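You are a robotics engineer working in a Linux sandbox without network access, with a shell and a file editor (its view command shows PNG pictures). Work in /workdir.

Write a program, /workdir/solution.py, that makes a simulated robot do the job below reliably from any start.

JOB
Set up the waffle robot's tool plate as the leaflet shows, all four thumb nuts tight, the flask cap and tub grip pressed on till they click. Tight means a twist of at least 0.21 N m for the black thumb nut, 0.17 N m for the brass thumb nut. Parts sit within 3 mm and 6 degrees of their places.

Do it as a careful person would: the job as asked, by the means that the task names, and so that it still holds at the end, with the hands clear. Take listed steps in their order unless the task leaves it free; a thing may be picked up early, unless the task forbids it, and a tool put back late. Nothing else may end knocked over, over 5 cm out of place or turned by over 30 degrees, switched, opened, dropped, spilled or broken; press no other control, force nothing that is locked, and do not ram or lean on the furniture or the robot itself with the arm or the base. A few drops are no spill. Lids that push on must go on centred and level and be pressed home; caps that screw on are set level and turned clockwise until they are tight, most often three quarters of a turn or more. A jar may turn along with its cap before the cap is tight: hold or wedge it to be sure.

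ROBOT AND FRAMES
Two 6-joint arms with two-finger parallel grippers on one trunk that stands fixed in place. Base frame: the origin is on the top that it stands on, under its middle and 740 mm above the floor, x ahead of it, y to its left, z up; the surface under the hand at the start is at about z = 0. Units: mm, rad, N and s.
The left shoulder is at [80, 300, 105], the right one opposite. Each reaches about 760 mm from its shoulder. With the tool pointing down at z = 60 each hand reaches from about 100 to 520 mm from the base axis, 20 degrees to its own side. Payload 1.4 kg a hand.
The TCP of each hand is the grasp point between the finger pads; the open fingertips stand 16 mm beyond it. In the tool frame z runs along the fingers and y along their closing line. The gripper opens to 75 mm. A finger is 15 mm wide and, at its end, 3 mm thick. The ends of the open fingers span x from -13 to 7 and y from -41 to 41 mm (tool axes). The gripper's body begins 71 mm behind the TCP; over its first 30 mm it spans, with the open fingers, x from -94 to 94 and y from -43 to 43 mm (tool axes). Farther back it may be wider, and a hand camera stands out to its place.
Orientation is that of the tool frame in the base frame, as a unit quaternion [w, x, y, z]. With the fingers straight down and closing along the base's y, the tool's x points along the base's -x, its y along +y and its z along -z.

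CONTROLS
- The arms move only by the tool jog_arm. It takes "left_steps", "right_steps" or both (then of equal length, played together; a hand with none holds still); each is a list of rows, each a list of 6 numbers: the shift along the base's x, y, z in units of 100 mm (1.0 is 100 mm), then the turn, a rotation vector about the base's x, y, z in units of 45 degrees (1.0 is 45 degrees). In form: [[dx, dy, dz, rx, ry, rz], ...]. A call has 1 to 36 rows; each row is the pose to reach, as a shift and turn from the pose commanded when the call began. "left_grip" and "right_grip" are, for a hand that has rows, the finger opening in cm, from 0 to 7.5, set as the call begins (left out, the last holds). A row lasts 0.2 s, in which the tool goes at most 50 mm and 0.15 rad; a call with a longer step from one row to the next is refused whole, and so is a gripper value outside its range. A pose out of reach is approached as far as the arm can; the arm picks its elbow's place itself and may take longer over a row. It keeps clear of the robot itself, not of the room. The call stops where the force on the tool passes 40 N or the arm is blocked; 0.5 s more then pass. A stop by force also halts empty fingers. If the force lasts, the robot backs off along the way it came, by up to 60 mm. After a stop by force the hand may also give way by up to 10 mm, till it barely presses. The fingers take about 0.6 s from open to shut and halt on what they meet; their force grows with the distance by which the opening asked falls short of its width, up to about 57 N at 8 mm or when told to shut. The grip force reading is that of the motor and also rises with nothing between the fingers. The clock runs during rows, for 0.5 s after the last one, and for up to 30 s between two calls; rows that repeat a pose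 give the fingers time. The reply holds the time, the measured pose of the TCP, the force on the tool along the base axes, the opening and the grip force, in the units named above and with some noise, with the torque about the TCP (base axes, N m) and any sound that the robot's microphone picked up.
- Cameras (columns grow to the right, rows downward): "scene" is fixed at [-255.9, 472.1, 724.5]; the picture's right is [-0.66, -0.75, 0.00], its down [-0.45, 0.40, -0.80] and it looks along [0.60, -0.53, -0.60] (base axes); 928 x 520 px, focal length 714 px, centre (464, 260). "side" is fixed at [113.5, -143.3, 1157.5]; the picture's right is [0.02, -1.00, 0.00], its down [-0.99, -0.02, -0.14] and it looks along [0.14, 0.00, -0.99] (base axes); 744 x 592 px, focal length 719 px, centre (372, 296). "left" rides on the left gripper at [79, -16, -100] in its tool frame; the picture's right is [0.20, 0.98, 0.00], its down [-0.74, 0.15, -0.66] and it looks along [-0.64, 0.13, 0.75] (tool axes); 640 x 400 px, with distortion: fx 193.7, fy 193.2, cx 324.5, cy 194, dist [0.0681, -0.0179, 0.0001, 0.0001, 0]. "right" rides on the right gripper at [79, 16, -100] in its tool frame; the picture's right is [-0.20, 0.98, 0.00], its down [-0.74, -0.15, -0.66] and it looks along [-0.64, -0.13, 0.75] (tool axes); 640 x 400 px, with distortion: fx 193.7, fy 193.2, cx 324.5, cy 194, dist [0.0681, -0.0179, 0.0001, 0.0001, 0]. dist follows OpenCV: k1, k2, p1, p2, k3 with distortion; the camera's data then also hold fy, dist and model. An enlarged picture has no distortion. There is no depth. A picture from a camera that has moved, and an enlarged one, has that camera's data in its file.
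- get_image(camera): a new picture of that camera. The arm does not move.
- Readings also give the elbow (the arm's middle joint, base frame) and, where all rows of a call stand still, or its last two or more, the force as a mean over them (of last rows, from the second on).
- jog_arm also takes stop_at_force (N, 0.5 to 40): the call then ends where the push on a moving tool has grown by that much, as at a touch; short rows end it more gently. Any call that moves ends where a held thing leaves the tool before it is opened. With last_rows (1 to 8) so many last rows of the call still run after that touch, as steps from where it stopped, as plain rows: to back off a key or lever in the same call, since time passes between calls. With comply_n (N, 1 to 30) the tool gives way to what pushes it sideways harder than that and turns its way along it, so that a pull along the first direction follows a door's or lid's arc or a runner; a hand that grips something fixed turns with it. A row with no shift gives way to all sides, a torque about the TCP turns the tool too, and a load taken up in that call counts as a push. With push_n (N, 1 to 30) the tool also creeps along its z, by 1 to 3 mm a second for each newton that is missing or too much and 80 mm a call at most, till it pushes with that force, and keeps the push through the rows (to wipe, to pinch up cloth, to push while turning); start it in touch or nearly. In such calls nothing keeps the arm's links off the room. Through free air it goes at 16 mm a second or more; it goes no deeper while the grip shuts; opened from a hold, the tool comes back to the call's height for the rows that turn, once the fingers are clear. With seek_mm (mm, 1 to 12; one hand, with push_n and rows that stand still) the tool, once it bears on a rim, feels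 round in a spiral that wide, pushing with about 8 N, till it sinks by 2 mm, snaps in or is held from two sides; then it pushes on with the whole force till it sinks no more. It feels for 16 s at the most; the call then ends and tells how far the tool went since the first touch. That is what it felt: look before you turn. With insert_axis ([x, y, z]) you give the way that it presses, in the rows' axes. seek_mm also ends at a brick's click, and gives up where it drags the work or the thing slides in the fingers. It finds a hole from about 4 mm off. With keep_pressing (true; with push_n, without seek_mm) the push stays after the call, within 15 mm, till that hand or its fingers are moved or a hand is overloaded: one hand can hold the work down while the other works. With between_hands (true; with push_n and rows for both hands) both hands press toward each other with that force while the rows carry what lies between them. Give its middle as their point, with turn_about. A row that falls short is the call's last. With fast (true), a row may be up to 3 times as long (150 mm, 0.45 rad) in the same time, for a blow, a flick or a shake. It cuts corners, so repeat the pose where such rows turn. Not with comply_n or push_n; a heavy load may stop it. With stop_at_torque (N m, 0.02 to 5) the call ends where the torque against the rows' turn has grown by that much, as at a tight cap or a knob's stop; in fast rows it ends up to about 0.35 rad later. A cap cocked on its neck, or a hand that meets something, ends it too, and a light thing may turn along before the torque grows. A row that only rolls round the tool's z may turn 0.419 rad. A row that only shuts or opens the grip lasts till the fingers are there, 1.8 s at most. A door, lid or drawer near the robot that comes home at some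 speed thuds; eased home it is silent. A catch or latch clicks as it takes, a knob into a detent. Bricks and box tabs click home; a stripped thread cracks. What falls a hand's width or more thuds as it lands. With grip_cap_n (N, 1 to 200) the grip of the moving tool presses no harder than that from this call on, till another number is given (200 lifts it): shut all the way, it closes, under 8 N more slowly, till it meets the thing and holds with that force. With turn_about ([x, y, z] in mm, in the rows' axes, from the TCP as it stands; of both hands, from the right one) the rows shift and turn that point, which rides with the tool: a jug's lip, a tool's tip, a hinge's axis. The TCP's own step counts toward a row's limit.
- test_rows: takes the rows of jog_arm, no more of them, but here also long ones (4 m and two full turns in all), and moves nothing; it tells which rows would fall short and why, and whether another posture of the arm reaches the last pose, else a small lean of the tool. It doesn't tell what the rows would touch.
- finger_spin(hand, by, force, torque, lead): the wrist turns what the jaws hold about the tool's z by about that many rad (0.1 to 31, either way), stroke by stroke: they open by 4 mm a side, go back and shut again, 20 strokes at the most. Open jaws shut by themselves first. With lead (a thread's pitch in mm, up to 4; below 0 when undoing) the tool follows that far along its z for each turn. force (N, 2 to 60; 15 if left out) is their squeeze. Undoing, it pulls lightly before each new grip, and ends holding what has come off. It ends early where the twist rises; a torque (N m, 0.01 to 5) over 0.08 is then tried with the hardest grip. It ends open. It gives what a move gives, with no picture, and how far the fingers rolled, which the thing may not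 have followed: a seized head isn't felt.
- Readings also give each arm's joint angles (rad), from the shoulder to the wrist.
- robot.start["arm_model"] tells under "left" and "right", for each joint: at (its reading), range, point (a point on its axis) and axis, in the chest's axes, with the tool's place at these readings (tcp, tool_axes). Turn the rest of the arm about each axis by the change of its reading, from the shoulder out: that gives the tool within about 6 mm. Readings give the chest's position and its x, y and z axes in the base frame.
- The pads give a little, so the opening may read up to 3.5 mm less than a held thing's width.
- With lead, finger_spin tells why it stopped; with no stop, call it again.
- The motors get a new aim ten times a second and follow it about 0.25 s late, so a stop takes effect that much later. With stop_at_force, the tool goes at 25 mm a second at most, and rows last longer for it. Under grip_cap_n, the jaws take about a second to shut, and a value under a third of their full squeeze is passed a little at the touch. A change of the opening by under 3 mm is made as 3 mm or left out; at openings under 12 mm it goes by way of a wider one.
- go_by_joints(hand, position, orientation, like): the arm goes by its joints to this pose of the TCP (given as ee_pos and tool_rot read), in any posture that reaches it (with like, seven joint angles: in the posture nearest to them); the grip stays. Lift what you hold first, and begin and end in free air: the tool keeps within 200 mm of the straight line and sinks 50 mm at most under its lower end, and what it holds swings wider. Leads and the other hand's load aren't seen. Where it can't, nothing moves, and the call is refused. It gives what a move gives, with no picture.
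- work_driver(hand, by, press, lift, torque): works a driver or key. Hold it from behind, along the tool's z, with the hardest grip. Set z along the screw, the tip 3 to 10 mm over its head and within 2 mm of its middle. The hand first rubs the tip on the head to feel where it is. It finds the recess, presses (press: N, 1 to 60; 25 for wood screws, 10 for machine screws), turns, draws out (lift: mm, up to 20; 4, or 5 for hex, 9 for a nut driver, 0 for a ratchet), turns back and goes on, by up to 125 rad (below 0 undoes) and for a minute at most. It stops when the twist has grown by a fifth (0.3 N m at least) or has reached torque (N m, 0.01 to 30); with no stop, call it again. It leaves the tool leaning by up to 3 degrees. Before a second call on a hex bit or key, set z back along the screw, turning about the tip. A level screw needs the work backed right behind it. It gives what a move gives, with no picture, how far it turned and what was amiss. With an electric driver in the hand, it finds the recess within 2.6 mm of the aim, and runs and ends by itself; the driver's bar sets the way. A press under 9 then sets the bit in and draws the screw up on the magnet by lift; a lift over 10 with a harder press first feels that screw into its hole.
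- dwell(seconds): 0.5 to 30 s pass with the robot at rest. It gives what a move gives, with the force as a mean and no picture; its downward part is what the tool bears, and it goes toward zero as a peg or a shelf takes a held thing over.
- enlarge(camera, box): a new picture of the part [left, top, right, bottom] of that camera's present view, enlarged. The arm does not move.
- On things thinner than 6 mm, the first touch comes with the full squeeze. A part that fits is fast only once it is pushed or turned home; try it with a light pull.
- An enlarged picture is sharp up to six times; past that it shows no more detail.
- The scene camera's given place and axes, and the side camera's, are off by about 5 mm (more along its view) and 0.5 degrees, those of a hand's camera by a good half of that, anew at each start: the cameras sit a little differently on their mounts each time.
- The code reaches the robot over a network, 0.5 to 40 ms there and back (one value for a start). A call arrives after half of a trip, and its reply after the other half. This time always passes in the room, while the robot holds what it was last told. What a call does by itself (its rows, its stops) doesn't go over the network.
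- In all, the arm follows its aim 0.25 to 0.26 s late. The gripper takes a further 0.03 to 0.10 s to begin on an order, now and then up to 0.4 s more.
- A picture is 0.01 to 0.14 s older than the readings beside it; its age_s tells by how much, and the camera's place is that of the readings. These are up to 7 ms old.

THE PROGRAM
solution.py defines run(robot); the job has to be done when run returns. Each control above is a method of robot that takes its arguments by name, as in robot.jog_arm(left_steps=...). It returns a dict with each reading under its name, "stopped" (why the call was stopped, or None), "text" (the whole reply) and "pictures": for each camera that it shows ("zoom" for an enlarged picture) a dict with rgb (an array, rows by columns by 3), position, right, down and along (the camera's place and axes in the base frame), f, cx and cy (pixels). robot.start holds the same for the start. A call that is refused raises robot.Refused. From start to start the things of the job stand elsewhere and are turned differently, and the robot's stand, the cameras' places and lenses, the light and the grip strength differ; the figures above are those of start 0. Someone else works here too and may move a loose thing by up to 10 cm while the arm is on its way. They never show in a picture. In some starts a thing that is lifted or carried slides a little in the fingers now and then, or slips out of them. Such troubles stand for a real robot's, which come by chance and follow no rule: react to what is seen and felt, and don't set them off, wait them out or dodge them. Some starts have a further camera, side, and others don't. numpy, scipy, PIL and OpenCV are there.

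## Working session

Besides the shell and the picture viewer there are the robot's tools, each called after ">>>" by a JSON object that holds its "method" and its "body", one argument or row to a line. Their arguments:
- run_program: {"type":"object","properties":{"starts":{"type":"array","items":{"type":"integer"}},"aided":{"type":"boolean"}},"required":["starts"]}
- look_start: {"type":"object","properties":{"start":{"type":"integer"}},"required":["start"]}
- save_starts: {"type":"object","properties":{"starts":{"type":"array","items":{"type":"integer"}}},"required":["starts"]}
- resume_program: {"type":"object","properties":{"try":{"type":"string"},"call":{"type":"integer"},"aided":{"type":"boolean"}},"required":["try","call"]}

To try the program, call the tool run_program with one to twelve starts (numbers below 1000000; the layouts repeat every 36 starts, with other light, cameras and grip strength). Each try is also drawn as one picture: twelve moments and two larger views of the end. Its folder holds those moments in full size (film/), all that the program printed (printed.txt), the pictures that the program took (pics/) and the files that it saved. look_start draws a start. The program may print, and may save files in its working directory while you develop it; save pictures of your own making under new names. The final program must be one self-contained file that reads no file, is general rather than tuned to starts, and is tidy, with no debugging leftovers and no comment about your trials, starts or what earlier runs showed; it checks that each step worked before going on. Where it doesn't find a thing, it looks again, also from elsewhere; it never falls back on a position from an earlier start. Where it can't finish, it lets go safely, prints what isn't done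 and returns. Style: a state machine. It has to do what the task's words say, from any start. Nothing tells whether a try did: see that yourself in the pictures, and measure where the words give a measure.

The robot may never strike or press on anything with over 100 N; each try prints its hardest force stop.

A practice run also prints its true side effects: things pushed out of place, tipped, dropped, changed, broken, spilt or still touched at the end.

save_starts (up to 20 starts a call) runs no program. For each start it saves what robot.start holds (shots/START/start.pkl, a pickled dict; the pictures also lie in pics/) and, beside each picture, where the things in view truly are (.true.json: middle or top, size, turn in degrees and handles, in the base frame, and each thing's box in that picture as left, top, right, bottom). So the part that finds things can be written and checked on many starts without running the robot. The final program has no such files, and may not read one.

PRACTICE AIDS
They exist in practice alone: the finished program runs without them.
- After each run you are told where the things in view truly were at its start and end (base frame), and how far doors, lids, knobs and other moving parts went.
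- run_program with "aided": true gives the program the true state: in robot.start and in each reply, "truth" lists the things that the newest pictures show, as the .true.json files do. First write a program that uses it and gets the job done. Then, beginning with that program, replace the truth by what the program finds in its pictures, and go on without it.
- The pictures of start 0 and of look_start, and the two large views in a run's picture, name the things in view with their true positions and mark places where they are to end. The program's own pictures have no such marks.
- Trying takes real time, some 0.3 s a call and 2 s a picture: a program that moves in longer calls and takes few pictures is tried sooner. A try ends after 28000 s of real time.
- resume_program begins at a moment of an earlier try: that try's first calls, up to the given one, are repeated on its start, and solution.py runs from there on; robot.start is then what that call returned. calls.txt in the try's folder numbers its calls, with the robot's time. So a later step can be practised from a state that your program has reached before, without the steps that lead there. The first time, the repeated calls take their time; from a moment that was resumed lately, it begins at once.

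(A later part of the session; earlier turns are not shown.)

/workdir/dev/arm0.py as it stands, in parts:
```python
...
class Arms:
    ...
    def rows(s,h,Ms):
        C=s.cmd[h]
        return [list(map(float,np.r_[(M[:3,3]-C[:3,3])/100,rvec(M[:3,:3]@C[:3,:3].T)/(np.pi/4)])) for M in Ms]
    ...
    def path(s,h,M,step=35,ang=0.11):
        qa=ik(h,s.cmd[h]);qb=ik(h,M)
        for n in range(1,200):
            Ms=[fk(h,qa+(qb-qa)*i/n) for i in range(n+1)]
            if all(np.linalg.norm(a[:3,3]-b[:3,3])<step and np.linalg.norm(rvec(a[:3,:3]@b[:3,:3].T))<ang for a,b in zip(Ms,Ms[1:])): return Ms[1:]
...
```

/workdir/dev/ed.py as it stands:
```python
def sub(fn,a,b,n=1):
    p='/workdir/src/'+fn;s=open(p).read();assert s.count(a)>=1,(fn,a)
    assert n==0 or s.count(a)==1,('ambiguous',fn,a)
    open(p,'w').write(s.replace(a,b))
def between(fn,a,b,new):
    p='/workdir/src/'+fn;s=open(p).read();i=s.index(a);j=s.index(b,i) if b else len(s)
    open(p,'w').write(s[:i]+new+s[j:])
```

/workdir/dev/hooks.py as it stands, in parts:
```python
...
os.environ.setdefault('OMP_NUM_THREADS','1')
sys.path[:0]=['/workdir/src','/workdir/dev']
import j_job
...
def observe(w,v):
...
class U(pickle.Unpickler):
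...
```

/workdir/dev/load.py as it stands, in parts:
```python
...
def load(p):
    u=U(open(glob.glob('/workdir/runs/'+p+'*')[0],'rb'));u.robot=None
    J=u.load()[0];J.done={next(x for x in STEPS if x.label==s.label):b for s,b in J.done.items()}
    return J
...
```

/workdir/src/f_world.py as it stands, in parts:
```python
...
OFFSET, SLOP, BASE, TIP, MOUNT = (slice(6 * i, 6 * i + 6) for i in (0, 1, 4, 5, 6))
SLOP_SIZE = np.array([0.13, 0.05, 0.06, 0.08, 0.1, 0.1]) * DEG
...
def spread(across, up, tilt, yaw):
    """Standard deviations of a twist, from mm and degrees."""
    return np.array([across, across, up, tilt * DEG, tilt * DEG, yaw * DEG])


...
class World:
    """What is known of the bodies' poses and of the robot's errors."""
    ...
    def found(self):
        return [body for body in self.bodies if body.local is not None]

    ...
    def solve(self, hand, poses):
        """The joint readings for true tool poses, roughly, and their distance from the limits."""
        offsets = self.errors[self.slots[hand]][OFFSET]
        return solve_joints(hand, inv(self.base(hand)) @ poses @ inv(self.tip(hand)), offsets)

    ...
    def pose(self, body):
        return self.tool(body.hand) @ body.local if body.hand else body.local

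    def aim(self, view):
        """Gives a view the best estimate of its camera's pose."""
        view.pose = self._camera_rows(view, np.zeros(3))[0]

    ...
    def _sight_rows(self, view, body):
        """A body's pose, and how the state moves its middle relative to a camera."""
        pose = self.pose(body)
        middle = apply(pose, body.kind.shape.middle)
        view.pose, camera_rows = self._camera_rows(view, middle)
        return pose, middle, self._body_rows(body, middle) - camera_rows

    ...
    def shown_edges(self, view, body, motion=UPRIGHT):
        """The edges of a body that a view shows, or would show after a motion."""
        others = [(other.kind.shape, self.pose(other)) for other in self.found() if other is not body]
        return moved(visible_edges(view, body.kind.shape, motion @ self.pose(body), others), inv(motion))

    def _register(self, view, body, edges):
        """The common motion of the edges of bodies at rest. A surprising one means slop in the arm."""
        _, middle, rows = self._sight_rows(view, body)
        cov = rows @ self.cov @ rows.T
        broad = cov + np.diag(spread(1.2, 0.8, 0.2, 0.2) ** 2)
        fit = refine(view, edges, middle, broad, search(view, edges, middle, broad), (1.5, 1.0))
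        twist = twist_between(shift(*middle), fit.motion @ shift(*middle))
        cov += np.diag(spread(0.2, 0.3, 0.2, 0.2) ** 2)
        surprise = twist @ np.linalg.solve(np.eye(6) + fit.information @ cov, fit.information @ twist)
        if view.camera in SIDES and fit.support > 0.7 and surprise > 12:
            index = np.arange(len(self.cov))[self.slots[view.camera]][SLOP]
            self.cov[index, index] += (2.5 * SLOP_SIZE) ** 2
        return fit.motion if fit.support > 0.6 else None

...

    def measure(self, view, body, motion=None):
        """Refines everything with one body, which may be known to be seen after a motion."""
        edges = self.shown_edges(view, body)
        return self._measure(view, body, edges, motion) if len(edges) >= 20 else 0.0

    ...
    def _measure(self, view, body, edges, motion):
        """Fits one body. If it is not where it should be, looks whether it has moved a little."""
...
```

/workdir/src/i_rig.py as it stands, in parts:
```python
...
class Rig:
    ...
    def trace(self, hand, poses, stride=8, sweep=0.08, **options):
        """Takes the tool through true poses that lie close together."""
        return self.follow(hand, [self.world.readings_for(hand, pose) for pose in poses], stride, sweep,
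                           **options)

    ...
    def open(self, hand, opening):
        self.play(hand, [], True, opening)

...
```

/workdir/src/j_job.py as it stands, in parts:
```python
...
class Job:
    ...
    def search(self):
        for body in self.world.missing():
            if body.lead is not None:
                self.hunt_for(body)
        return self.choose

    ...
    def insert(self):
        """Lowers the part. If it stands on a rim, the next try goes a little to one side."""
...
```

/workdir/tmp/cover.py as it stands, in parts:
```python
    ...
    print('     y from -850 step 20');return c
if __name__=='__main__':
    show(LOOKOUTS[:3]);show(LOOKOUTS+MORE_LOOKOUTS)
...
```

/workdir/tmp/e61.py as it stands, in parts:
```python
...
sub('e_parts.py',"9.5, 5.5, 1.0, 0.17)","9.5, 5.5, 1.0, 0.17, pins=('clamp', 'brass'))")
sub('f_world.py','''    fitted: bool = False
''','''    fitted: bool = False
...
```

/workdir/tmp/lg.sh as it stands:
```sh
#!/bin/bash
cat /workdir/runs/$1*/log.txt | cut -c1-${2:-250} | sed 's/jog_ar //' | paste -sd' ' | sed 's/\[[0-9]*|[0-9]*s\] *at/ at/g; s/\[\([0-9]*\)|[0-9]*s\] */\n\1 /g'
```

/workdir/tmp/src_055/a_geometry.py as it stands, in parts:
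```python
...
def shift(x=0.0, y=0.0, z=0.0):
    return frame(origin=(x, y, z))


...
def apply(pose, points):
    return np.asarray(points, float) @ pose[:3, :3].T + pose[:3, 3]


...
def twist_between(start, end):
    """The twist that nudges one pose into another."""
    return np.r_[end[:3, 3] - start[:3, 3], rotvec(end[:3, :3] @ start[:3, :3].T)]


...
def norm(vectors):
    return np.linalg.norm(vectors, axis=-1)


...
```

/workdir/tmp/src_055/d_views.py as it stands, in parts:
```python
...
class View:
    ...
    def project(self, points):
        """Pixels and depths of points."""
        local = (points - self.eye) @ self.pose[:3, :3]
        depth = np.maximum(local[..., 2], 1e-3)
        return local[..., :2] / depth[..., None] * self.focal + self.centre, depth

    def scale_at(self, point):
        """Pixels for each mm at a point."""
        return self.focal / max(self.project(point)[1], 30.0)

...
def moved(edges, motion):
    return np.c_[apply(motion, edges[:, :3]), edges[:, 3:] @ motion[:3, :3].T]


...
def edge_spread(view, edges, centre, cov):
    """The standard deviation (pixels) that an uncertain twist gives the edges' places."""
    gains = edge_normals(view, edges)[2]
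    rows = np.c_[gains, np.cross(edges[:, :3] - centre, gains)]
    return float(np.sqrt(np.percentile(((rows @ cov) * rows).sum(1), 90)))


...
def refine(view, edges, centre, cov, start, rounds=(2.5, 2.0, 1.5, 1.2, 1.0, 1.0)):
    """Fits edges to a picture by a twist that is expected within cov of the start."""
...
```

>>> {"method": "run_program", "body": {
  "starts": [108,110,111,113,115,117,119,121,123,127]
}}

```text
start 108: the program ran to its end; ended at 63 s after 56 calls; force stops 0; side effects: none; picture: runs/057_start108/film.png
truly, at the start (base frame, mm): fork dock middle [314.0, 127.0, 6.0], turned 166.0 degrees; flask holder middle [141.0, -54.0, 18.0], turned -163.0 degrees; tub cradle middle [271.0, -405.0, 8.0], turned 98.0 degrees; fork body middle [505.0, -20.0, 23.0], turned 155.0 degrees; fork skewer middle [426.0, 231.0, 6.0], turned -14.0 degrees; fork skewer middle [514.0, 221.0, 6.0], turned -39.0 degrees; fork clamp middle [475.0, 112.0, 8.0], turned -95.0 degrees; small flask middle [545.0, -540.0, 46.0], turned 49.0 degrees; small batter tub middle [212.0, -540.0, 23.0], turned -19.0 degrees; corded pull block middle [476.0, -190.0, 16.0], turned -13.0 degrees; oil brush middle [542.0, -457.0, 36.0], turned -129.0 degrees; black thumb nut middle [479.0, 48.0, 8.0], turned -101.0 degrees; black thumb nut middle [216.0, 111.0, 8.0], turned 154.0 degrees; black thumb nut middle [158.0, -241.0, 8.0], turned -20.0 degrees; brass thumb nut middle [507.0, -111.0, 8.0], turned -60.0 degrees; flask cap middle [437.0, -118.0, 9.0], turned -78.0 degrees
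truly, at the end (base frame, mm): fork dock middle [314.0, 127.0, 6.0], turned 166.0 degrees; flask holder middle [141.0, -54.0, 18.0], turned -163.0 degrees; tub cradle middle [271.0, -405.0, 8.0], turned 98.0 degrees; fork body middle [505.0, -20.0, 23.0], turned 155.0 degrees; fork skewer middle [426.0, 231.0, 6.0], turned -14.0 degrees; fork skewer middle [514.0, 221.0, 6.0], turned -39.0 degrees; fork clamp middle [475.0, 112.0, 8.0], turned -95.0 degrees; small flask middle [545.0, -540.0, 46.0], turned 49.0 degrees; small batter tub middle [212.0, -540.0, 23.0], turned -19.0 degrees; corded pull block middle [476.0, -190.0, 16.0], turned -13.0 degrees; oil brush middle [542.0, -457.0, 36.0], turned -129.0 degrees; black thumb nut middle [479.0, 48.0, 8.0], turned -101.0 degrees; black thumb nut middle [216.0, 111.0, 8.0], turned 154.0 degrees; black thumb nut middle [158.0, -241.0, 8.0], turned -20.0 degrees; brass thumb nut middle [507.0, -111.0, 8.0], turned -60.0 degrees; flask cap middle [437.0, -118.0, 9.0], turned -78.0 degrees
real 126 cpu 25 MB 303

start 110: the program ran to its end; ended at 82 s after 84 calls; force stops 0; side effects: none; picture: runs/057_start110/film.png
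truly, at the start (base frame, mm): fork dock middle [291.0, 56.0, 6.0], turned -122.0 degrees; flask holder middle [454.0, 17.0, 18.0], turned 13.0 degrees; tub cradle middle [244.0, -528.0, 8.0], turned -114.0 degrees; fork body middle [216.0, 231.0, 23.0], turned -61.0 degrees; fork skewer middle [593.0, -1.0, 6.0], turned -46.0 degrees; fork skewer middle [86.0, 117.0, 6.0], turned 35.0 degrees; fork clamp middle [473.0, 186.0, 8.0], turned -82.0 degrees; small flask middle [169.0, -667.0, 46.0], turned -151.0 degrees; small batter tub middle [530.0, -637.0, 23.0], turned 66.0 degrees; corded pull block middle [365.0, -678.0, 16.0], turned -131.0 degrees; oil brush middle [428.0, -545.0, 36.0], turned 81.0 degrees; black thumb nut middle [354.0, 148.0, 8.0], turned 5.0 degrees; black thumb nut middle [508.0, -253.0, 8.0], turned 2.0 degrees; black thumb nut middle [446.0, -270.0, 8.0], turned 52.0 degrees; brass thumb nut middle [189.0, -78.0, 8.0], turned -126.0 degrees; flask cap middle [450.0, -85.0, 9.0], turned -159.0 degrees
truly, at the end (base frame, mm): fork dock middle [291.0, 56.0, 6.0], turned -122.0 degrees; flask holder middle [454.0, 17.0, 18.0], turned 13.0 degrees; tub cradle middle [244.0, -528.0, 8.0], turned -114.0 degrees; fork body middle [216.0, 231.0, 23.0], turned -61.0 degrees; fork skewer middle [593.0, -1.0, 6.0], turned -46.0 degrees; fork skewer middle [86.0, 117.0, 6.0], turned 35.0 degrees; fork clamp middle [473.0, 186.0, 8.0], turned -82.0 degrees; small flask middle [169.0, -667.0, 46.0], turned -151.0 degrees; small batter tub middle [530.0, -637.0, 23.0], turned 66.0 degrees; corded pull block middle [365.0, -678.0, 16.0], turned -131.0 degrees; oil brush middle [428.0, -545.0, 36.0], turned 81.0 degrees; black thumb nut middle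 [354.0, 148.0, 8.0], turned 5.0 degrees; black thumb nut middle [508.0, -253.0, 8.0], turned 2.0 degrees; black thumb nut middle [446.0, -270.0, 8.0], turned 52.0 degrees; brass thumb nut middle [189.0, -78.0, 8.0], turned -126.0 degrees; flask cap middle [450.0, -85.0, 9.0], turned -159.0 degrees
real 156 cpu 31 MB 284

start 111: the program ran to its end; ended at 66 s after 67 calls; force stops 0; side effects: none; picture: runs/057_start111/film.png
truly, at the start (base frame, mm): fork dock middle [220.0, 61.0, 6.0], turned -52.0 degrees; flask holder middle [401.0, 70.0, 18.0], turned 50.0 degrees; tub cradle middle [294.0, -371.0, 8.0], turned -101.0 degrees; fork body middle [236.0, 192.0, 23.0], turned -65.0 degrees; fork skewer middle [491.0, 171.0, 6.0], turned -84.0 degrees; fork skewer middle [228.0, 362.0, 6.0], turned -14.0 degrees; fork clamp middle [377.0, 239.0, 8.0], turned 94.0 degrees; small flask middle [444.0, -579.0, 46.0], turned -15.0 degrees; small batter tub middle [234.0, -464.0, 23.0], turned -88.0 degrees; corded pull block middle [404.0, -483.0, 16.0], turned 0.0 degrees; oil brush middle [239.0, -568.0, 36.0], turned 76.0 degrees; black thumb nut middle [538.0, -17.0, 8.0], turned 177.0 degrees; black thumb nut middle [497.0, -224.0, 8.0], turned 151.0 degrees; black thumb nut middle [431.0, -82.0, 8.0], turned -126.0 degrees; brass thumb nut middle [543.0, -85.0, 8.0], turned 127.0 degrees; flask cap middle [434.0, -144.0, 9.0], turned -103.0 degrees
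truly, at the end (base frame, mm): fork dock middle [220.0, 61.0, 6.0], turned -52.0 degrees; flask holder middle [401.0, 70.0, 18.0], turned 50.0 degrees; tub cradle middle [294.0, -371.0, 8.0], turned -101.0 degrees; fork body middle [236.0, 192.0, 23.0], turned -65.0 degrees; fork skewer middle [491.0, 171.0, 6.0], turned -84.0 degrees; fork skewer middle [228.0, 362.0, 6.0], turned -14.0 degrees; fork clamp middle [377.0, 239.0, 8.0], turned 94.0 degrees; small flask middle [444.0, -579.0, 46.0], turned -15.0 degrees; small batter tub middle [234.0, -464.0, 23.0], turned -88.0 degrees; corded pull block middle [404.0, -483.0, 16.0], turned 0.0 degrees; oil brush middle [239.0, -568.0, 36.0], turned 76.0 degrees; black thumb nut middle [538.0, -17.0, 8.0], turned 177.0 degrees; black thumb nut middle [497.0, -224.0, 8.0], turned 151.0 degrees; black thumb nut middle [431.0, -82.0, 8.0], turned -126.0 degrees; brass thumb nut middle [543.0, -85.0, 8.0], turned 127.0 degrees; flask cap middle [434.0, -144.0, 9.0], turned -103.0 degrees
real 133 cpu 26 MB 270

start 113: the program ran to its end; ended at 66 s after 61 calls; force stops 0; side effects: none; picture: runs/057_start113/film.png
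truly, at the start (base frame, mm): fork dock middle [268.0, 108.0, 6.0], turned 99.0 degrees; flask holder middle [420.0, 73.0, 18.0], turned -60.0 degrees; tub cradle middle [207.0, -397.0, 8.0], turned -89.0 degrees; fork body middle [242.0, 208.0, 23.0], turned -24.0 degrees; fork skewer middle [517.0, 196.0, 6.0], turned -74.0 degrees; fork skewer middle [219.0, 302.0, 6.0], turned 54.0 degrees; fork clamp middle [453.0, 309.0, 8.0], turned 15.0 degrees; small flask middle [592.0, -467.0, 46.0], turned -80.0 degrees; small batter tub middle [197.0, -511.0, 23.0], turned -101.0 degrees; corded pull block middle [389.0, -394.0, 16.0], turned 131.0 degrees; oil brush middle [473.0, -555.0, 36.0], turned -79.0 degrees; black thumb nut middle [483.0, -177.0, 8.0], turned -155.0 degrees; black thumb nut middle [192.0, -55.0, 8.0], turned 79.0 degrees; black thumb nut middle [516.0, -56.0, 8.0], turned -64.0 degrees; brass thumb nut middle [466.0, -291.0, 8.0], turned -12.0 degrees; flask cap middle [138.0, -138.0, 9.0], turned 47.0 degrees
truly, at the end (base frame, mm): fork dock middle [268.0, 108.0, 6.0], turned 99.0 degrees; flask holder middle [420.0, 73.0, 18.0], turned -60.0 degrees; tub cradle middle [207.0, -397.0, 8.0], turned -89.0 degrees; fork body middle [242.0, 208.0, 23.0], turned -24.0 degrees; fork skewer middle [517.0, 196.0, 6.0], turned -74.0 degrees; fork skewer middle [219.0, 302.0, 6.0], turned 54.0 degrees; fork clamp middle [453.0, 309.0, 8.0], turned 15.0 degrees; small flask middle [592.0, -467.0, 46.0], turned -80.0 degrees; small batter tub middle [197.0, -511.0, 23.0], turned -101.0 degrees; corded pull block middle [389.0, -394.0, 16.0], turned 131.0 degrees; oil brush middle [473.0, -555.0, 36.0], turned -79.0 degrees; black thumb nut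 middle [483.0, -177.0, 8.0], turned -155.0 degrees; black thumb nut middle [192.0, -55.0, 8.0], turned 79.0 degrees; black thumb nut middle [516.0, -56.0, 8.0], turned -64.0 degrees; brass thumb nut middle [466.0, -291.0, 8.0], turned -12.0 degrees; flask cap middle [138.0, -138.0, 9.0], turned 47.0 degrees
real 145 cpu 28 MB 327

start 115: the program ran to its end; ended at 59 s after 55 calls; force stops 0; side effects: none; picture: runs/057_start115/film.png
truly, at the start (base frame, mm): fork dock middle [186.0, 542.0, 6.0], turned 148.0 degrees; flask holder middle [309.0, 509.0, 18.0], turned -179.0 degrees; tub cradle middle [185.0, 43.0, 8.0], turned -102.0 degrees; fork body middle [80.0, 533.0, 23.0], turned 72.0 degrees; fork skewer middle [420.0, 622.0, 6.0], turned -9.0 degrees; fork skewer middle [288.0, 753.0, 6.0], turned -55.0 degrees; fork clamp middle [510.0, 616.0, 8.0], turned 94.0 degrees; small flask middle [437.0, 251.0, 46.0], turned -51.0 degrees; small batter tub middle [255.0, -138.0, 23.0], turned 154.0 degrees; corded pull block middle [453.0, -175.0, 16.0], turned -8.0 degrees; oil brush middle [496.0, 31.0, 36.0], turned -128.0 degrees; black thumb nut middle [503.0, 399.0, 8.0], turned -24.0 degrees; black thumb nut middle [152.0, 237.0, 8.0], turned -97.0 degrees; black thumb nut middle [461.0, 89.0, 8.0], turned 16.0 degrees; brass thumb nut middle [396.0, 19.0, 8.0], turned -134.0 degrees; flask cap middle [475.0, 157.0, 9.0], turned -34.0 degrees
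truly, at the end (base frame, mm): fork dock middle [186.0, 542.0, 6.0], turned 148.0 degrees; flask holder middle [309.0, 509.0, 18.0], turned -179.0 degrees; tub cradle middle [185.0, 43.0, 8.0], turned -102.0 degrees; fork body middle [80.0, 533.0, 23.0], turned 72.0 degrees; fork skewer middle [420.0, 622.0, 6.0], turned -9.0 degrees; fork skewer middle [288.0, 753.0, 6.0], turned -55.0 degrees; fork clamp middle [510.0, 616.0, 8.0], turned 94.0 degrees; small flask middle [437.0, 251.0, 46.0], turned -51.0 degrees; small batter tub middle [255.0, -138.0, 23.0], turned 154.0 degrees; corded pull block middle [453.0, -175.0, 16.0], turned -8.0 degrees; oil brush middle [496.0, 31.0, 36.0], turned -128.0 degrees; black thumb nut middle [503.0, 399.0, 8.0], turned -24.0 degrees; black thumb nut middle [152.0, 237.0, 8.0], turned -97.0 degrees; black thumb nut middle [461.0, 89.0, 8.0], turned 16.0 degrees; brass thumb nut middle [396.0, 19.0, 8.0], turned -134.0 degrees; flask cap middle [475.0, 157.0, 9.0], turned -34.0 degrees
real 105 cpu 21 MB 290

start 117: the program ran to its end; ended at 67 s after 67 calls; force stops 0; side effects: none; picture: runs/057_start117/film.png
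truly, at the start (base frame, mm): fork dock middle [228.0, 81.0, 6.0], turned -77.0 degrees; flask holder middle [403.0, 116.0, 18.0], turned -76.0 degrees; tub cradle middle [290.0, -370.0, 8.0], turned -81.0 degrees; fork body middle [368.0, 201.0, 23.0], turned 2.0 degrees; fork skewer middle [59.0, 180.0, 6.0], turned 106.0 degrees; fork skewer middle [403.0, 336.0, 6.0], turned -36.0 degrees; fork clamp middle [452.0, 213.0, 8.0], turned 178.0 degrees; small flask middle [436.0, -305.0, 46.0], turned -171.0 degrees; small batter tub middle [170.0, -504.0, 23.0], turned -54.0 degrees; corded pull block middle [488.0, -394.0, 16.0], turned 163.0 degrees; oil brush middle [359.0, -525.0, 36.0], turned 19.0 degrees; black thumb nut middle [434.0, -14.0, 8.0], turned -15.0 degrees; black thumb nut middle [159.0, -198.0, 8.0], turned 169.0 degrees; black thumb nut middle [464.0, -223.0, 8.0], turned -155.0 degrees; brass thumb nut middle [449.0, -478.0, 8.0], turned -119.0 degrees; flask cap middle [449.0, -96.0, 9.0], turned 4.0 degrees
truly, at the end (base frame, mm): fork dock middle [228.0, 81.0, 6.0], turned -77.0 degrees; flask holder middle [403.0, 116.0, 18.0], turned -76.0 degrees; tub cradle middle [290.0, -370.0, 8.0], turned -81.0 degrees; fork body middle [368.0, 201.0, 23.0], turned 2.0 degrees; fork skewer middle [59.0, 180.0, 6.0], turned 106.0 degrees; fork skewer middle [403.0, 336.0, 6.0], turned -36.0 degrees; fork clamp middle [452.0, 213.0, 8.0], turned 178.0 degrees; small flask middle [436.0, -305.0, 46.0], turned -171.0 degrees; small batter tub middle [170.0, -504.0, 23.0], turned -54.0 degrees; corded pull block middle [488.0, -394.0, 16.0], turned 163.0 degrees; oil brush middle [359.0, -525.0, 36.0], turned 19.0 degrees; black thumb nut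 middle [434.0, -14.0, 8.0], turned -15.0 degrees; black thumb nut middle [159.0, -198.0, 8.0], turned 169.0 degrees; black thumb nut middle [464.0, -223.0, 8.0], turned -155.0 degrees; brass thumb nut middle [449.0, -478.0, 8.0], turned -119.0 degrees; flask cap middle [449.0, -96.0, 9.0], turned 4.0 degrees
real 140 cpu 29 MB 289

start 119: the program ran to its end; ended at 65 s after 67 calls; force stops 0; side effects: none; picture: runs/057_start119/film.png
truly, at the start (base frame, mm): fork dock middle [263.0, 68.0, 6.0], turned -90.0 degrees; flask holder middle [407.0, 94.0, 18.0], turned -101.0 degrees; tub cradle middle [304.0, -377.0, 8.0], turned -103.0 degrees; fork body middle [163.0, 167.0, 23.0], turned 50.0 degrees; fork skewer middle [506.0, 176.0, 6.0], turned -92.0 degrees; fork skewer middle [331.0, 189.0, 6.0], turned 93.0 degrees; fork clamp middle [173.0, -42.0, 8.0], turned -128.0 degrees; small flask middle [306.0, -473.0, 46.0], turned -94.0 degrees; small batter tub middle [225.0, -515.0, 23.0], turned -169.0 degrees; corded pull block middle [559.0, -480.0, 16.0], turned -143.0 degrees; oil brush middle [452.0, -493.0, 36.0], turned -80.0 degrees; black thumb nut middle [169.0, -184.0, 8.0], turned -75.0 degrees; black thumb nut middle [432.0, -133.0, 8.0], turned 80.0 degrees; black thumb nut middle [513.0, 14.0, 8.0], turned -45.0 degrees; brass thumb nut middle [473.0, -319.0, 8.0], turned 159.0 degrees; flask cap middle [444.0, -245.0, 9.0], turned 34.0 degrees
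truly, at the end (base frame, mm): fork dock middle [263.0, 68.0, 6.0], turned -90.0 degrees; flask holder middle [407.0, 94.0, 18.0], turned -101.0 degrees; tub cradle middle [304.0, -377.0, 8.0], turned -103.0 degrees; fork body middle [163.0, 167.0, 23.0], turned 50.0 degrees; fork skewer middle [506.0, 176.0, 6.0], turned -92.0 degrees; fork skewer middle [331.0, 189.0, 6.0], turned 93.0 degrees; fork clamp middle [173.0, -42.0, 8.0], turned -128.0 degrees; small flask middle [306.0, -473.0, 46.0], turned -94.0 degrees; small batter tub middle [225.0, -515.0, 23.0], turned -169.0 degrees; corded pull block middle [559.0, -480.0, 16.0], turned -143.0 degrees; oil brush middle [452.0, -493.0, 36.0], turned -80.0 degrees; black thumb nut middle [169.0, -184.0, 8.0], turned -75.0 degrees; black thumb nut middle [432.0, -133.0, 8.0], turned 80.0 degrees; black thumb nut middle [513.0, 14.0, 8.0], turned -45.0 degrees; brass thumb nut middle [473.0, -319.0, 8.0], turned 159.0 degrees; flask cap middle [444.0, -245.0, 9.0], turned 34.0 degrees
real 127 cpu 25 MB 273

start 121: the program ran to its end; ended at 82 s after 76 calls; force stops 0; side effects: none; picture: runs/057_start121/film.png
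truly, at the start (base frame, mm): fork dock middle [278.0, 405.0, 6.0], turned -169.0 degrees; flask holder middle [408.0, 368.0, 18.0], turned -83.0 degrees; tub cradle middle [161.0, -65.0, 8.0], turned -98.0 degrees; fork body middle [335.0, 613.0, 23.0], turned -113.0 degrees; fork skewer middle [452.0, 505.0, 6.0], turned -126.0 degrees; fork skewer middle [315.0, 539.0, 6.0], turned -85.0 degrees; fork clamp middle [142.0, 505.0, 8.0], turned 128.0 degrees; small flask middle [274.0, -308.0, 46.0], turned -77.0 degrees; small batter tub middle [200.0, -205.0, 23.0], turned -56.0 degrees; corded pull block middle [510.0, -251.0, 16.0], turned 2.0 degrees; oil brush middle [313.0, -69.0, 36.0], turned 108.0 degrees; black thumb nut middle [159.0, 271.0, 8.0], turned -43.0 degrees; black thumb nut middle [437.0, 66.0, 8.0], turned -151.0 degrees; black thumb nut middle [445.0, 203.0, 8.0], turned -113.0 degrees; brass thumb nut middle [434.0, 126.0, 8.0], turned -107.0 degrees; flask cap middle [436.0, -25.0, 9.0], turned -11.0 degrees
truly, at the end (base frame, mm): fork dock middle [278.0, 405.0, 6.0], turned -169.0 degrees; flask holder middle [408.0, 368.0, 18.0], turned -83.0 degrees; tub cradle middle [161.0, -65.0, 8.0], turned -98.0 degrees; fork body middle [335.0, 613.0, 23.0], turned -113.0 degrees; fork skewer middle [452.0, 505.0, 6.0], turned -126.0 degrees; fork skewer middle [315.0, 539.0, 6.0], turned -85.0 degrees; fork clamp middle [142.0, 505.0, 8.0], turned 128.0 degrees; small flask middle [274.0, -308.0, 46.0], turned -77.0 degrees; small batter tub middle [200.0, -205.0, 23.0], turned -56.0 degrees; corded pull block middle [510.0, -251.0, 16.0], turned 2.0 degrees; oil brush middle [313.0, -69.0, 36.0], turned 108.0 degrees; black thumb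 nut middle [159.0, 271.0, 8.0], turned -43.0 degrees; black thumb nut middle [437.0, 66.0, 8.0], turned -151.0 degrees; black thumb nut middle [445.0, 203.0, 8.0], turned -113.0 degrees; brass thumb nut middle [434.0, 126.0, 8.0], turned -107.0 degrees; flask cap middle [436.0, -25.0, 9.0], turned -11.0 degrees
real 150 cpu 30 MB 260

start 123: the program ran to its end; ended at 70 s after 67 calls; force stops 0; side effects: none; picture: runs/057_start123/film.png
truly, at the start (base frame, mm): fork dock middle [163.0, 103.0, 6.0], turned -109.0 degrees; flask holder middle [460.0, 116.0, 18.0], turned -114.0 degrees; tub cradle middle [363.0, -371.0, 8.0], turned -89.0 degrees; fork body middle [137.0, -19.0, 23.0], turned 101.0 degrees; fork skewer middle [515.0, 348.0, 6.0], turned 11.0 degrees; fork skewer middle [209.0, 240.0, 6.0], turned 36.0 degrees; fork clamp middle [508.0, 228.0, 8.0], turned -122.0 degrees; small flask middle [585.0, -463.0, 46.0], turned 170.0 degrees; small batter tub middle [342.0, -577.0, 23.0], turned 11.0 degrees; corded pull block middle [529.0, -366.0, 16.0], turned -172.0 degrees; oil brush middle [456.0, -489.0, 36.0], turned 99.0 degrees; black thumb nut middle [458.0, -99.0, 8.0], turned -23.0 degrees; black thumb nut middle [461.0, -219.0, 8.0], turned -97.0 degrees; black thumb nut middle [535.0, -191.0, 8.0], turned 76.0 degrees; brass thumb nut middle [482.0, -298.0, 8.0], turned -7.0 degrees; flask cap middle [153.0, -199.0, 9.0], turned -46.0 degrees
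truly, at the end (base frame, mm): fork dock middle [163.0, 103.0, 6.0], turned -109.0 degrees; flask holder middle [460.0, 116.0, 18.0], turned -114.0 degrees; tub cradle middle [363.0, -371.0, 8.0], turned -89.0 degrees; fork body middle [137.0, -19.0, 23.0], turned 101.0 degrees; fork skewer middle [515.0, 348.0, 6.0], turned 11.0 degrees; fork skewer middle [209.0, 240.0, 6.0], turned 36.0 degrees; fork clamp middle [508.0, 228.0, 8.0], turned -122.0 degrees; small flask middle [585.0, -463.0, 46.0], turned 170.0 degrees; small batter tub middle [342.0, -577.0, 23.0], turned 11.0 degrees; corded pull block middle [529.0, -366.0, 16.0], turned -172.0 degrees; oil brush middle [456.0, -489.0, 36.0], turned 99.0 degrees; black thumb nut middle [458.0, -99.0, 8.0], turned -23.0 degrees; black thumb nut middle [461.0, -219.0, 8.0], turned -97.0 degrees; black thumb nut middle [535.0, -191.0, 8.0], turned 76.0 degrees; brass thumb nut middle [482.0, -298.0, 8.0], turned -7.0 degrees; flask cap middle [153.0, -199.0, 9.0], turned -46.0 degrees
real 151 cpu 31 MB 314

start 127: the program ran to its end; ended at 91 s after 101 calls; force stops 0; side effects: none; picture: runs/057_start127/film.png
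truly, at the start (base frame, mm): fork dock middle [259.0, 473.0, 6.0], turned 70.0 degrees; flask holder middle [478.0, 517.0, 18.0], turned -157.0 degrees; tub cradle middle [190.0, 43.0, 8.0], turned 79.0 degrees; fork body middle [372.0, 638.0, 23.0], turned 64.0 degrees; fork skewer middle [240.0, 681.0, 6.0], turned -76.0 degrees; fork skewer middle [385.0, 742.0, 6.0], turned -61.0 degrees; fork clamp middle [49.0, 495.0, 8.0], turned -143.0 degrees; small flask middle [619.0, -69.0, 46.0], turned 131.0 degrees; small batter tub middle [320.0, -178.0, 23.0], turned -36.0 degrees; corded pull block middle [441.0, 37.0, 16.0], turned 4.0 degrees; oil brush middle [430.0, 137.0, 36.0], turned 137.0 degrees; black thumb nut middle [430.0, 403.0, 8.0], turned 168.0 degrees; black thumb nut middle [521.0, 158.0, 8.0], turned 172.0 degrees; black thumb nut middle [502.0, 323.0, 8.0], turned -106.0 degrees; brass thumb nut middle [137.0, 319.0, 8.0], turned -2.0 degrees; flask cap middle [492.0, 243.0, 9.0], turned -94.0 degrees
truly, at the end (base frame, mm): fork dock middle [259.0, 473.0, 6.0], turned 70.0 degrees; flask holder middle [478.0, 517.0, 18.0], turned -157.0 degrees; tub cradle middle [190.0, 43.0, 8.0], turned 79.0 degrees; fork body middle [372.0, 638.0, 23.0], turned 64.0 degrees; fork skewer middle [240.0, 681.0, 6.0], turned -76.0 degrees; fork skewer middle [385.0, 742.0, 6.0], turned -61.0 degrees; fork clamp middle [49.0, 495.0, 8.0], turned -143.0 degrees; small flask middle [619.0, -69.0, 46.0], turned 131.0 degrees; small batter tub middle [320.0, -178.0, 23.0], turned -36.0 degrees; corded pull block middle [441.0, 37.0, 16.0], turned 4.0 degrees; oil brush middle [430.0, 137.0, 36.0], turned 137.0 degrees; black thumb nut middle [430.0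, 403.0, 8.0], turned 168.0 degrees; black thumb nut middle [521.0, 158.0, 8.0], turned 172.0 degrees; black thumb nut middle [502.0, 323.0, 8.0], turned -106.0 degrees; brass thumb nut middle [137.0, 319.0, 8.0], turned -2.0 degrees; flask cap middle [492.0, 243.0, 9.0], turned -94.0 degrees
real 157 cpu 31 MB 276
```

```bash
cd /workdir; cat > tmp/mcreg.py <<'E'
import sys;sys.path.insert(0,'/workdir/dev')
from load import *
import hooks,multiprocessing as mp
World.observe=hooks._obs;World._absorb=hooks._abs
N_=int(sys.argv[1]);K=float(sys.argv[2])
def get(fn):
    u=U(open(fn,'rb'));u.robot=None;return u.load()
def clone(w):
    c=copy.copy(w);c.errors,c.cov=w.errors.copy(),w.cov.copy();c.bodies=[copy.copy(b) for b in w.bodies];c.joints=dict(w.joints);return c
def job(fn):
    w,v=get(fn);w.aim(v)
    E={b:w.shown_edges(v,b) for b in w.found() if b.kind.core};E={b:e for b,e in E.items() if len(e)>=20}
    if not E: return None
    b=max(E,key=lambda b:len(E[b]));_,mid,rows=w._sight_rows(v,b)
    sp=edge_spread(v,np.vstack(list(E.values())),mid,rows@w.cov@rows.T)/v.scale_at(mid)
    if sp<4: return None
    t=time.time();a=clone(w);S=a.observe(v);t=time.time()-t
    base=np.mean(list(S.values()));sl=w.slots[v.camera];rng=np.random.default_rng(1);res=[]
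    mids=np.array([apply(x.local,x.kind.shape.middle) for x in S]);a.aim(v);px=v.project(mids)[0];idx=[a.bodies.index(x) for x in S]
    for i in range(N_):
        c=clone(w);c.errors[sl]=a.errors[sl]+K*rng.multivariate_normal(np.zeros(sl.stop-sl.start),(w.cov-a.cov)[sl,sl],check_valid='ignore')
        S2=c.observe(v);c.aim(v)
        err=np.median(norm(v.project(np.array([apply(c.bodies[j].local,c.bodies[j].kind.shape.middle) for j in idx]))[0]-px))/v.scale_at(mid)
        took=np.trace(c.cov[sl,sl])<0.999*np.trace(w.cov[sl,sl])
        res.append('ok' if err<2 else 'BAD' if took else 'none')
    return fn[14:],v.camera,len(E),round(sp,1),round(base,2),round(t,1),res.count('BAD'),res.count('none')
if __name__=='__main__':
    fns=sorted(glob.glob('/workdir/runs/05[67]_*/w0*.pkl'));fns=[x for x in fns if int(x[-7:-4])<=12]
    with mp.Pool(2) as p: R=[r for r in p.map(job,fns,1) if r]
    for r in R:
        if r[-1] or r[-2] or r[4]<0.75: print(*r)
    print(len(R),'views; bad',sum(r[-2] for r in R),'none',sum(r[-1] for r in R),'of',N_*len(R),'time',np.mean([r[5] for r in R]).round(2))
E
time OMP_NUM_THREADS=1 python3 tmp/mcreg.py 12 1.0
```

```text
64 views; bad 0 none 0 of 768 time 0.36
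real	1m52.316s
user	3m34.353s
sys	0m5.741s
```

```bash
cd /workdir; sed -i "s|fns=\[x for x in fns if int(x\[-7:-4\])<=12\]|fns=[x for x in fns if int(x[-7:-4])<=12 and re.search(sys.argv[3] if len(sys.argv)>3 else '.',x)]|" tmp/mcreg.py; time OMP_NUM_THREADS=1 python3 tmp/mcreg.py 12 1.8;  OMP_NUM_THREADS=1 python3 tmp/mcreg.py 100 1.2 '(start91|start127)/w007'
```

```text
056_start76/w003.pkl left 10 37.8 0.92 0.5 1 0
057_start110/w007.pkl right 10 38.8 0.9 0.3 1 0
057_start113/w006.pkl right 9 44.6 0.94 0.3 1 0
057_start115/w006.pkl right 9 36.6 0.91 0.3 1 0
057_start117/w007.pkl right 10 37.6 0.91 0.5 1 0
057_start119/w007.pkl right 9 38.5 0.94 0.4 1 0
057_start123/w007.pkl right 10 44.4 0.96 0.4 1 0
057_start127/w007.pkl right 9 39.5 0.79 0.4 1 0
64 views; bad 8 none 0 of 768 time 0.36
056_start91/w007.pkl right 9 40.5 0.91 0.8 3 0
057_start127/w007.pkl right 9 39.5 0.79 0.4 1 0
2 views; bad 4 none 0 of 200 time 0.6
real	2m3.433s
user	3m55.078s
sys	0m6.549s
```

```bash
cd /workdir; cat > tmp/e62.py <<'E'
import sys;sys.path.insert(0,'/workdir/dev')
from ed import *
sub('f_world.py','''        fit = refine(view, edges, middle, broad, search(view, edges, middle, broad), (1.5, 1.0))
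        twist =''','''        fits = []
        for widen in (1, 2, 4, 1.4, 3):
            start = search(view, edges, middle, broad + (widen - 1) * cov)
            fits.append(refine(view, edges, middle, broad, start, (1.5, 1.0)))
            if fits[-1].support > 0.7 or edge_spread(view, edges, middle, cov) < 4 * view.scale_at(middle):
                break
        fit = max(fits, key=lambda fit: fit.support)
        twist =''')
E
python3 tmp/e62.py; OMP_NUM_THREADS=1 python3 tmp/mcreg.py 12 1.8;  OMP_NUM_THREADS=1 python3 tmp/mcreg.py 100 1.2 '(start91|start127)/w007'
```

```text
056_start76/w003.pkl left 10 37.8 0.92 0.8 1 0
057_start123/w007.pkl right 10 44.4 0.96 0.4 1 0
64 views; bad 2 none 0 of 768 time 0.4
057_start127/w007.pkl right 9 39.5 0.79 0.6 2 0
2 views; bad 2 none 0 of 200 time 0.65
```

```bash
cd /workdir; sed -i "s|        res.append('ok' if err<2|        if err>=2: print(fn[14:],i,'err %.1f'%err,' '.join('%s %.2f'%(b.kind.name,s) for b,s in S2.items()),'\| base',' '.join('%s %.2f'%(b.kind.name,s) for b,s in S.items()))\n        res.append('ok' if err<2|" tmp/mcreg.py; OMP_NUM_THREADS=1 python3 tmp/mcreg.py 12 1.8 '(start76/w003|start123/w007)';  OMP_NUM_THREADS=1 python3 tmp/mcreg.py 100 1.2 '(start127)/w007'; grep -E "view|gated" runs/057_start127/log.txt | cut -c1-170 | head -12
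```

```text
056_start76/w003.pkl 8 err 7.4 holder 0.49 body 0.49 skewer 0.49 clamp 0.49 nut 0.49 skewer 0.90 | base body 0.97 holder 1.00 dock 0.93 plate 0.60 skewer 0.95 skewer 0.96 clamp 1.00 brass 0.84 cap 0.98 nut 0.98
057_start123/w007.pkl 8 err 18.0 plate 0.42 dock 0.87 holder 0.17 body 0.68 clamp 0.16 nut 0.29 cap 0.65 cradle 0.30 | base holder 0.97 plate 0.92 body 0.91 dock 0.97 nut 0.99 cap 0.98 nut 0.96 clamp 1.00 brass 0.94 nut 0.94
056_start76/w003.pkl left 10 37.8 0.92 0.7 1 0
057_start123/w007.pkl right 10 44.4 0.96 0.6 1 0
2 views; bad 2 none 0 of 24 time 0.65
057_start127/w007.pkl 53 err 6.4 cradle 0.70 tub 0.30 plate 0.45 pull 0.74 brush 0.26 stand 0.17 flask 0.28 nut 0.12 grip 0.43 cap 0.11 | base cradle 0.89 tub 0.83 plate 0.79 pull 0.76 stand 0.98 brush 0.86 flask 0.68 nut 0.91 grip 0.43
057_start127/w007.pkl 62 err 18.4 cradle 0.74 plate 0.38 tub 0.44 pull 0.44 stand 0.30 brush 0.20 nut 0.18 grip 0.36 cap 0.12 flask 0.42 | base cradle 0.89 tub 0.83 plate 0.79 pull 0.76 stand 0.98 brush 0.86 flask 0.68 nut 0.91 grip 0.43
057_start127/w007.pkl right 9 39.5 0.79 0.6 2 0
1 views; bad 2 none 0 of 100 time 0.6
[7|10s]   view 1 scene 
[17|44s]   view 2 side tub 0.89 dock 0.95 holder 0.68 body 0.97 nut 0.96 nut 0.91 brass 0.98
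[23|74s]   view 3 left cradle 0.87 plate 0.85 stand 0.99 pull 0.85 brush 0.88 tub 0.90 cap 0.99 flask 0.54 brass 0.08
[29|85s]   view 4 left plate 0.92 pull 0.77 grip 0.65 brush 0.92 nut 0.92 nut 0.96 cap 0.98 nut 0.93 flask 0.48 cradle 0.96 stand 1.00 brass 0.89
[35|92s]   view 5 left holder 0.98 dock 0.92 body 0.96 plate 0.87 skewer 0.92 brass 0.96 nut 0.94 nut 0.77
[43|104s]   view 6 left holder 0.97 body 0.94 plate 0.93 pull 0.77 dock 0.95 stand 0.99 brush 0.93 skewer 0.70 flask 0.80 nut 0.77 nut 0.76 cap 0.99 grip 0.73 nut 0.92 tu
[50|114s]   view 7 right cradle 0.89 tub 0.83 plate 0.80 pull 0.76 stand 0.98 brush 0.86 flask 0.68 nut 0.91 grip 0.43
[56|121s]   view 8 right stand 0.99 tub 0.72 pull 0.95
[62|126s]   view 9 right 
[70|132s]   view 10 right tub 0.81 plate 0.83 pull 0.69 stand 0.98 brush 0.84 grip 0.85 nut 0.80 nut 0.77 cradle 0.98
[79|140s]   view 11 left tub 0.87 pull 0.79 plate 0.89 cradle 0.84 grip 0.83 brush 0.93 stand 0.99 cap 0.91 nut 0.89
[87|146s]   view 12 left holder 0.95 body 0.88 skewer 0.73 nut 0.92 nut 0.89 skewer 0.67 cap 0.93 plate 1.00
```

```bash
cd /workdir; cat > tmp/e63.py <<'E'
import sys;sys.path.insert(0,'/workdir/dev')
from ed import *
between('f_world.py','''    def _register(self''','''    def measure(self''','''    def _register(self, view, body, edges, widen):
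        """The common motion of the edges of bodies at rest. A surprising one means slop in the arm."""
        _, middle, rows = self._sight_rows(view, body)
        cov = rows @ self.cov @ rows.T
        broad = widen * cov + np.diag(spread(1.2, 0.8, 0.2, 0.2) ** 2)
        fit = refine(view, edges, middle, broad, search(view, edges, middle, broad), (1.5, 1.0))
        twist = twist_between(shift(*middle), fit.motion @ shift(*middle))
        cov += np.diag(spread(0.2, 0.3, 0.2, 0.2) ** 2)
        surprise = twist @ np.linalg.solve(np.eye(6) + fit.information @ cov, fit.information @ twist)
        if view.camera in SIDES and fit.support > 0.7 and surprise > 12:
            index = np.arange(len(self.cov))[self.slots[view.camera]][SLOP]
            self.cov[index, index] += (2.5 * SLOP_SIZE) ** 2
        return fit.motion if fit.support > 0.6 else None

    def _measure_all(self, view, edges, settled, widen=1):
        """Fits the bodies that have these edges, beginning with those at rest."""
        first, supports, together = {body: self.pose(body) for body in edges}, {}, None
        if settled:
            together = self._register(view, settled[0], np.vstack([edges[body] for body in settled]), widen)
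        for body in settled + [body for body in edges if body not in settled]:
            now = moved(edges[body], self.pose(body) @ inv(first[body]))
            supports[body] = self._measure(view, body, now, together if body in settled else None)
            if supports[body] >= body.kind.support:
                together = None
        return supports

    def _vagueness(self, view, body, edges):
        """How uncertain (mm) it is where a view shows a body's edges."""
        _, middle, rows = self._sight_rows(view, body)
        return edge_spread(view, edges, middle, rows @ self.cov @ rows.T) / view.scale_at(middle)

    def observe(self, view):
        """Refines everything with a picture. Tells how well it showed each body in it.

        One poor fit can mislead a camera whose place is still vague. That is undone and tried anew.
        """
        self.aim(view)
        edges = {body: self.shown_edges(view, body) for body in self.found() if body.kind.core}
        order = sorted(edges, key=lambda body: (body.loose, body.hand is not None, -len(edges[body])))
        edges = {body: edges[body] for body in order if len(edges[body]) >= 20}
        settled = [body for body in edges if not body.loose and not body.hand]
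        if len(settled) < 3 or self._vagueness(view, settled[0], edges[settled[0]]) < 10:
            return self._measure_all(view, edges, settled)
        errors, cov, bodies = self.errors.copy(), self.cov.copy(), [copy.copy(body) for body in self.bodies]
        for lead, widen in enumerate((1, 2, 4, 1.4, 3)):
            supports = self._measure_all(view, edges, settled[lead:] + settled[:lead], widen)
            if np.median([supports[body] for body in settled]) > 0.65:
                return supports
            self.errors, self.cov = errors.copy(), cov.copy()
            for body, before in zip(self.bodies, bodies):
                vars(body).update(vars(before))
        self.aim(view)
        return {}

''')
E
python3 tmp/e63.py; sed -i "s/if err>=2: print/if err>=2 and 0: print/" tmp/mcreg.py; OMP_NUM_THREADS=1 python3 tmp/mcreg.py 12 1.8;  OMP_NUM_THREADS=1 python3 tmp/mcreg.py 100 1.2 '(start91|start127)/w007'
```

```text
057_start110/w007.pkl right 10 38.8 0.9 0.4 1 0
057_start119/w007.pkl right 9 38.5 0.94 0.4 1 0
64 views; bad 2 none 0 of 768 time 0.4
2 views; bad 0 none 0 of 200 time 0.55
```

```bash
cd /workdir; echo '{"keep":0}' > dev/cfg.json; cat dev/cfg.json; cat solution.py; ls runs | tail -5; wc -l src/*.py; cat tmp/sm.sh
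```

```text
{"keep":0}
import sys
sys.path.insert(0,'/workdir/dev')
from hooks import run
057_start117
057_start119
057_start121
057_start123
057_start127
    90 src/a_geometry.py
    87 src/b_kinematics.py
   367 src/c_shapes.py
   277 src/d_views.py
   197 src/e_parts.py
   368 src/f_world.py
   108 src/f_world2.py
   261 src/g_finder.py
   117 src/g_hunt.py
   331 src/h_planner.py
   273 src/i_rig.py
   528 src/j_job.py
  3004 total
#!/bin/bash
# short summary of a run
/workdir/tmp/lg.sh $1 ${2:-150} | grep -E "^[0-9]+ (APPROACH|SEARCH|SHOVE|CLEAR|LOSE|BACK|PUT|!!|hunt|SURVEY|AUDIT|FINISH|ABANDON|Traceback)" | sed 's/APPROACH //; s/ skew 0//; s/+14 / /; s/ tilt 0//; s/ -> final//; s/ [0-9]* poses//' | cut -c1-${2:-100}
```

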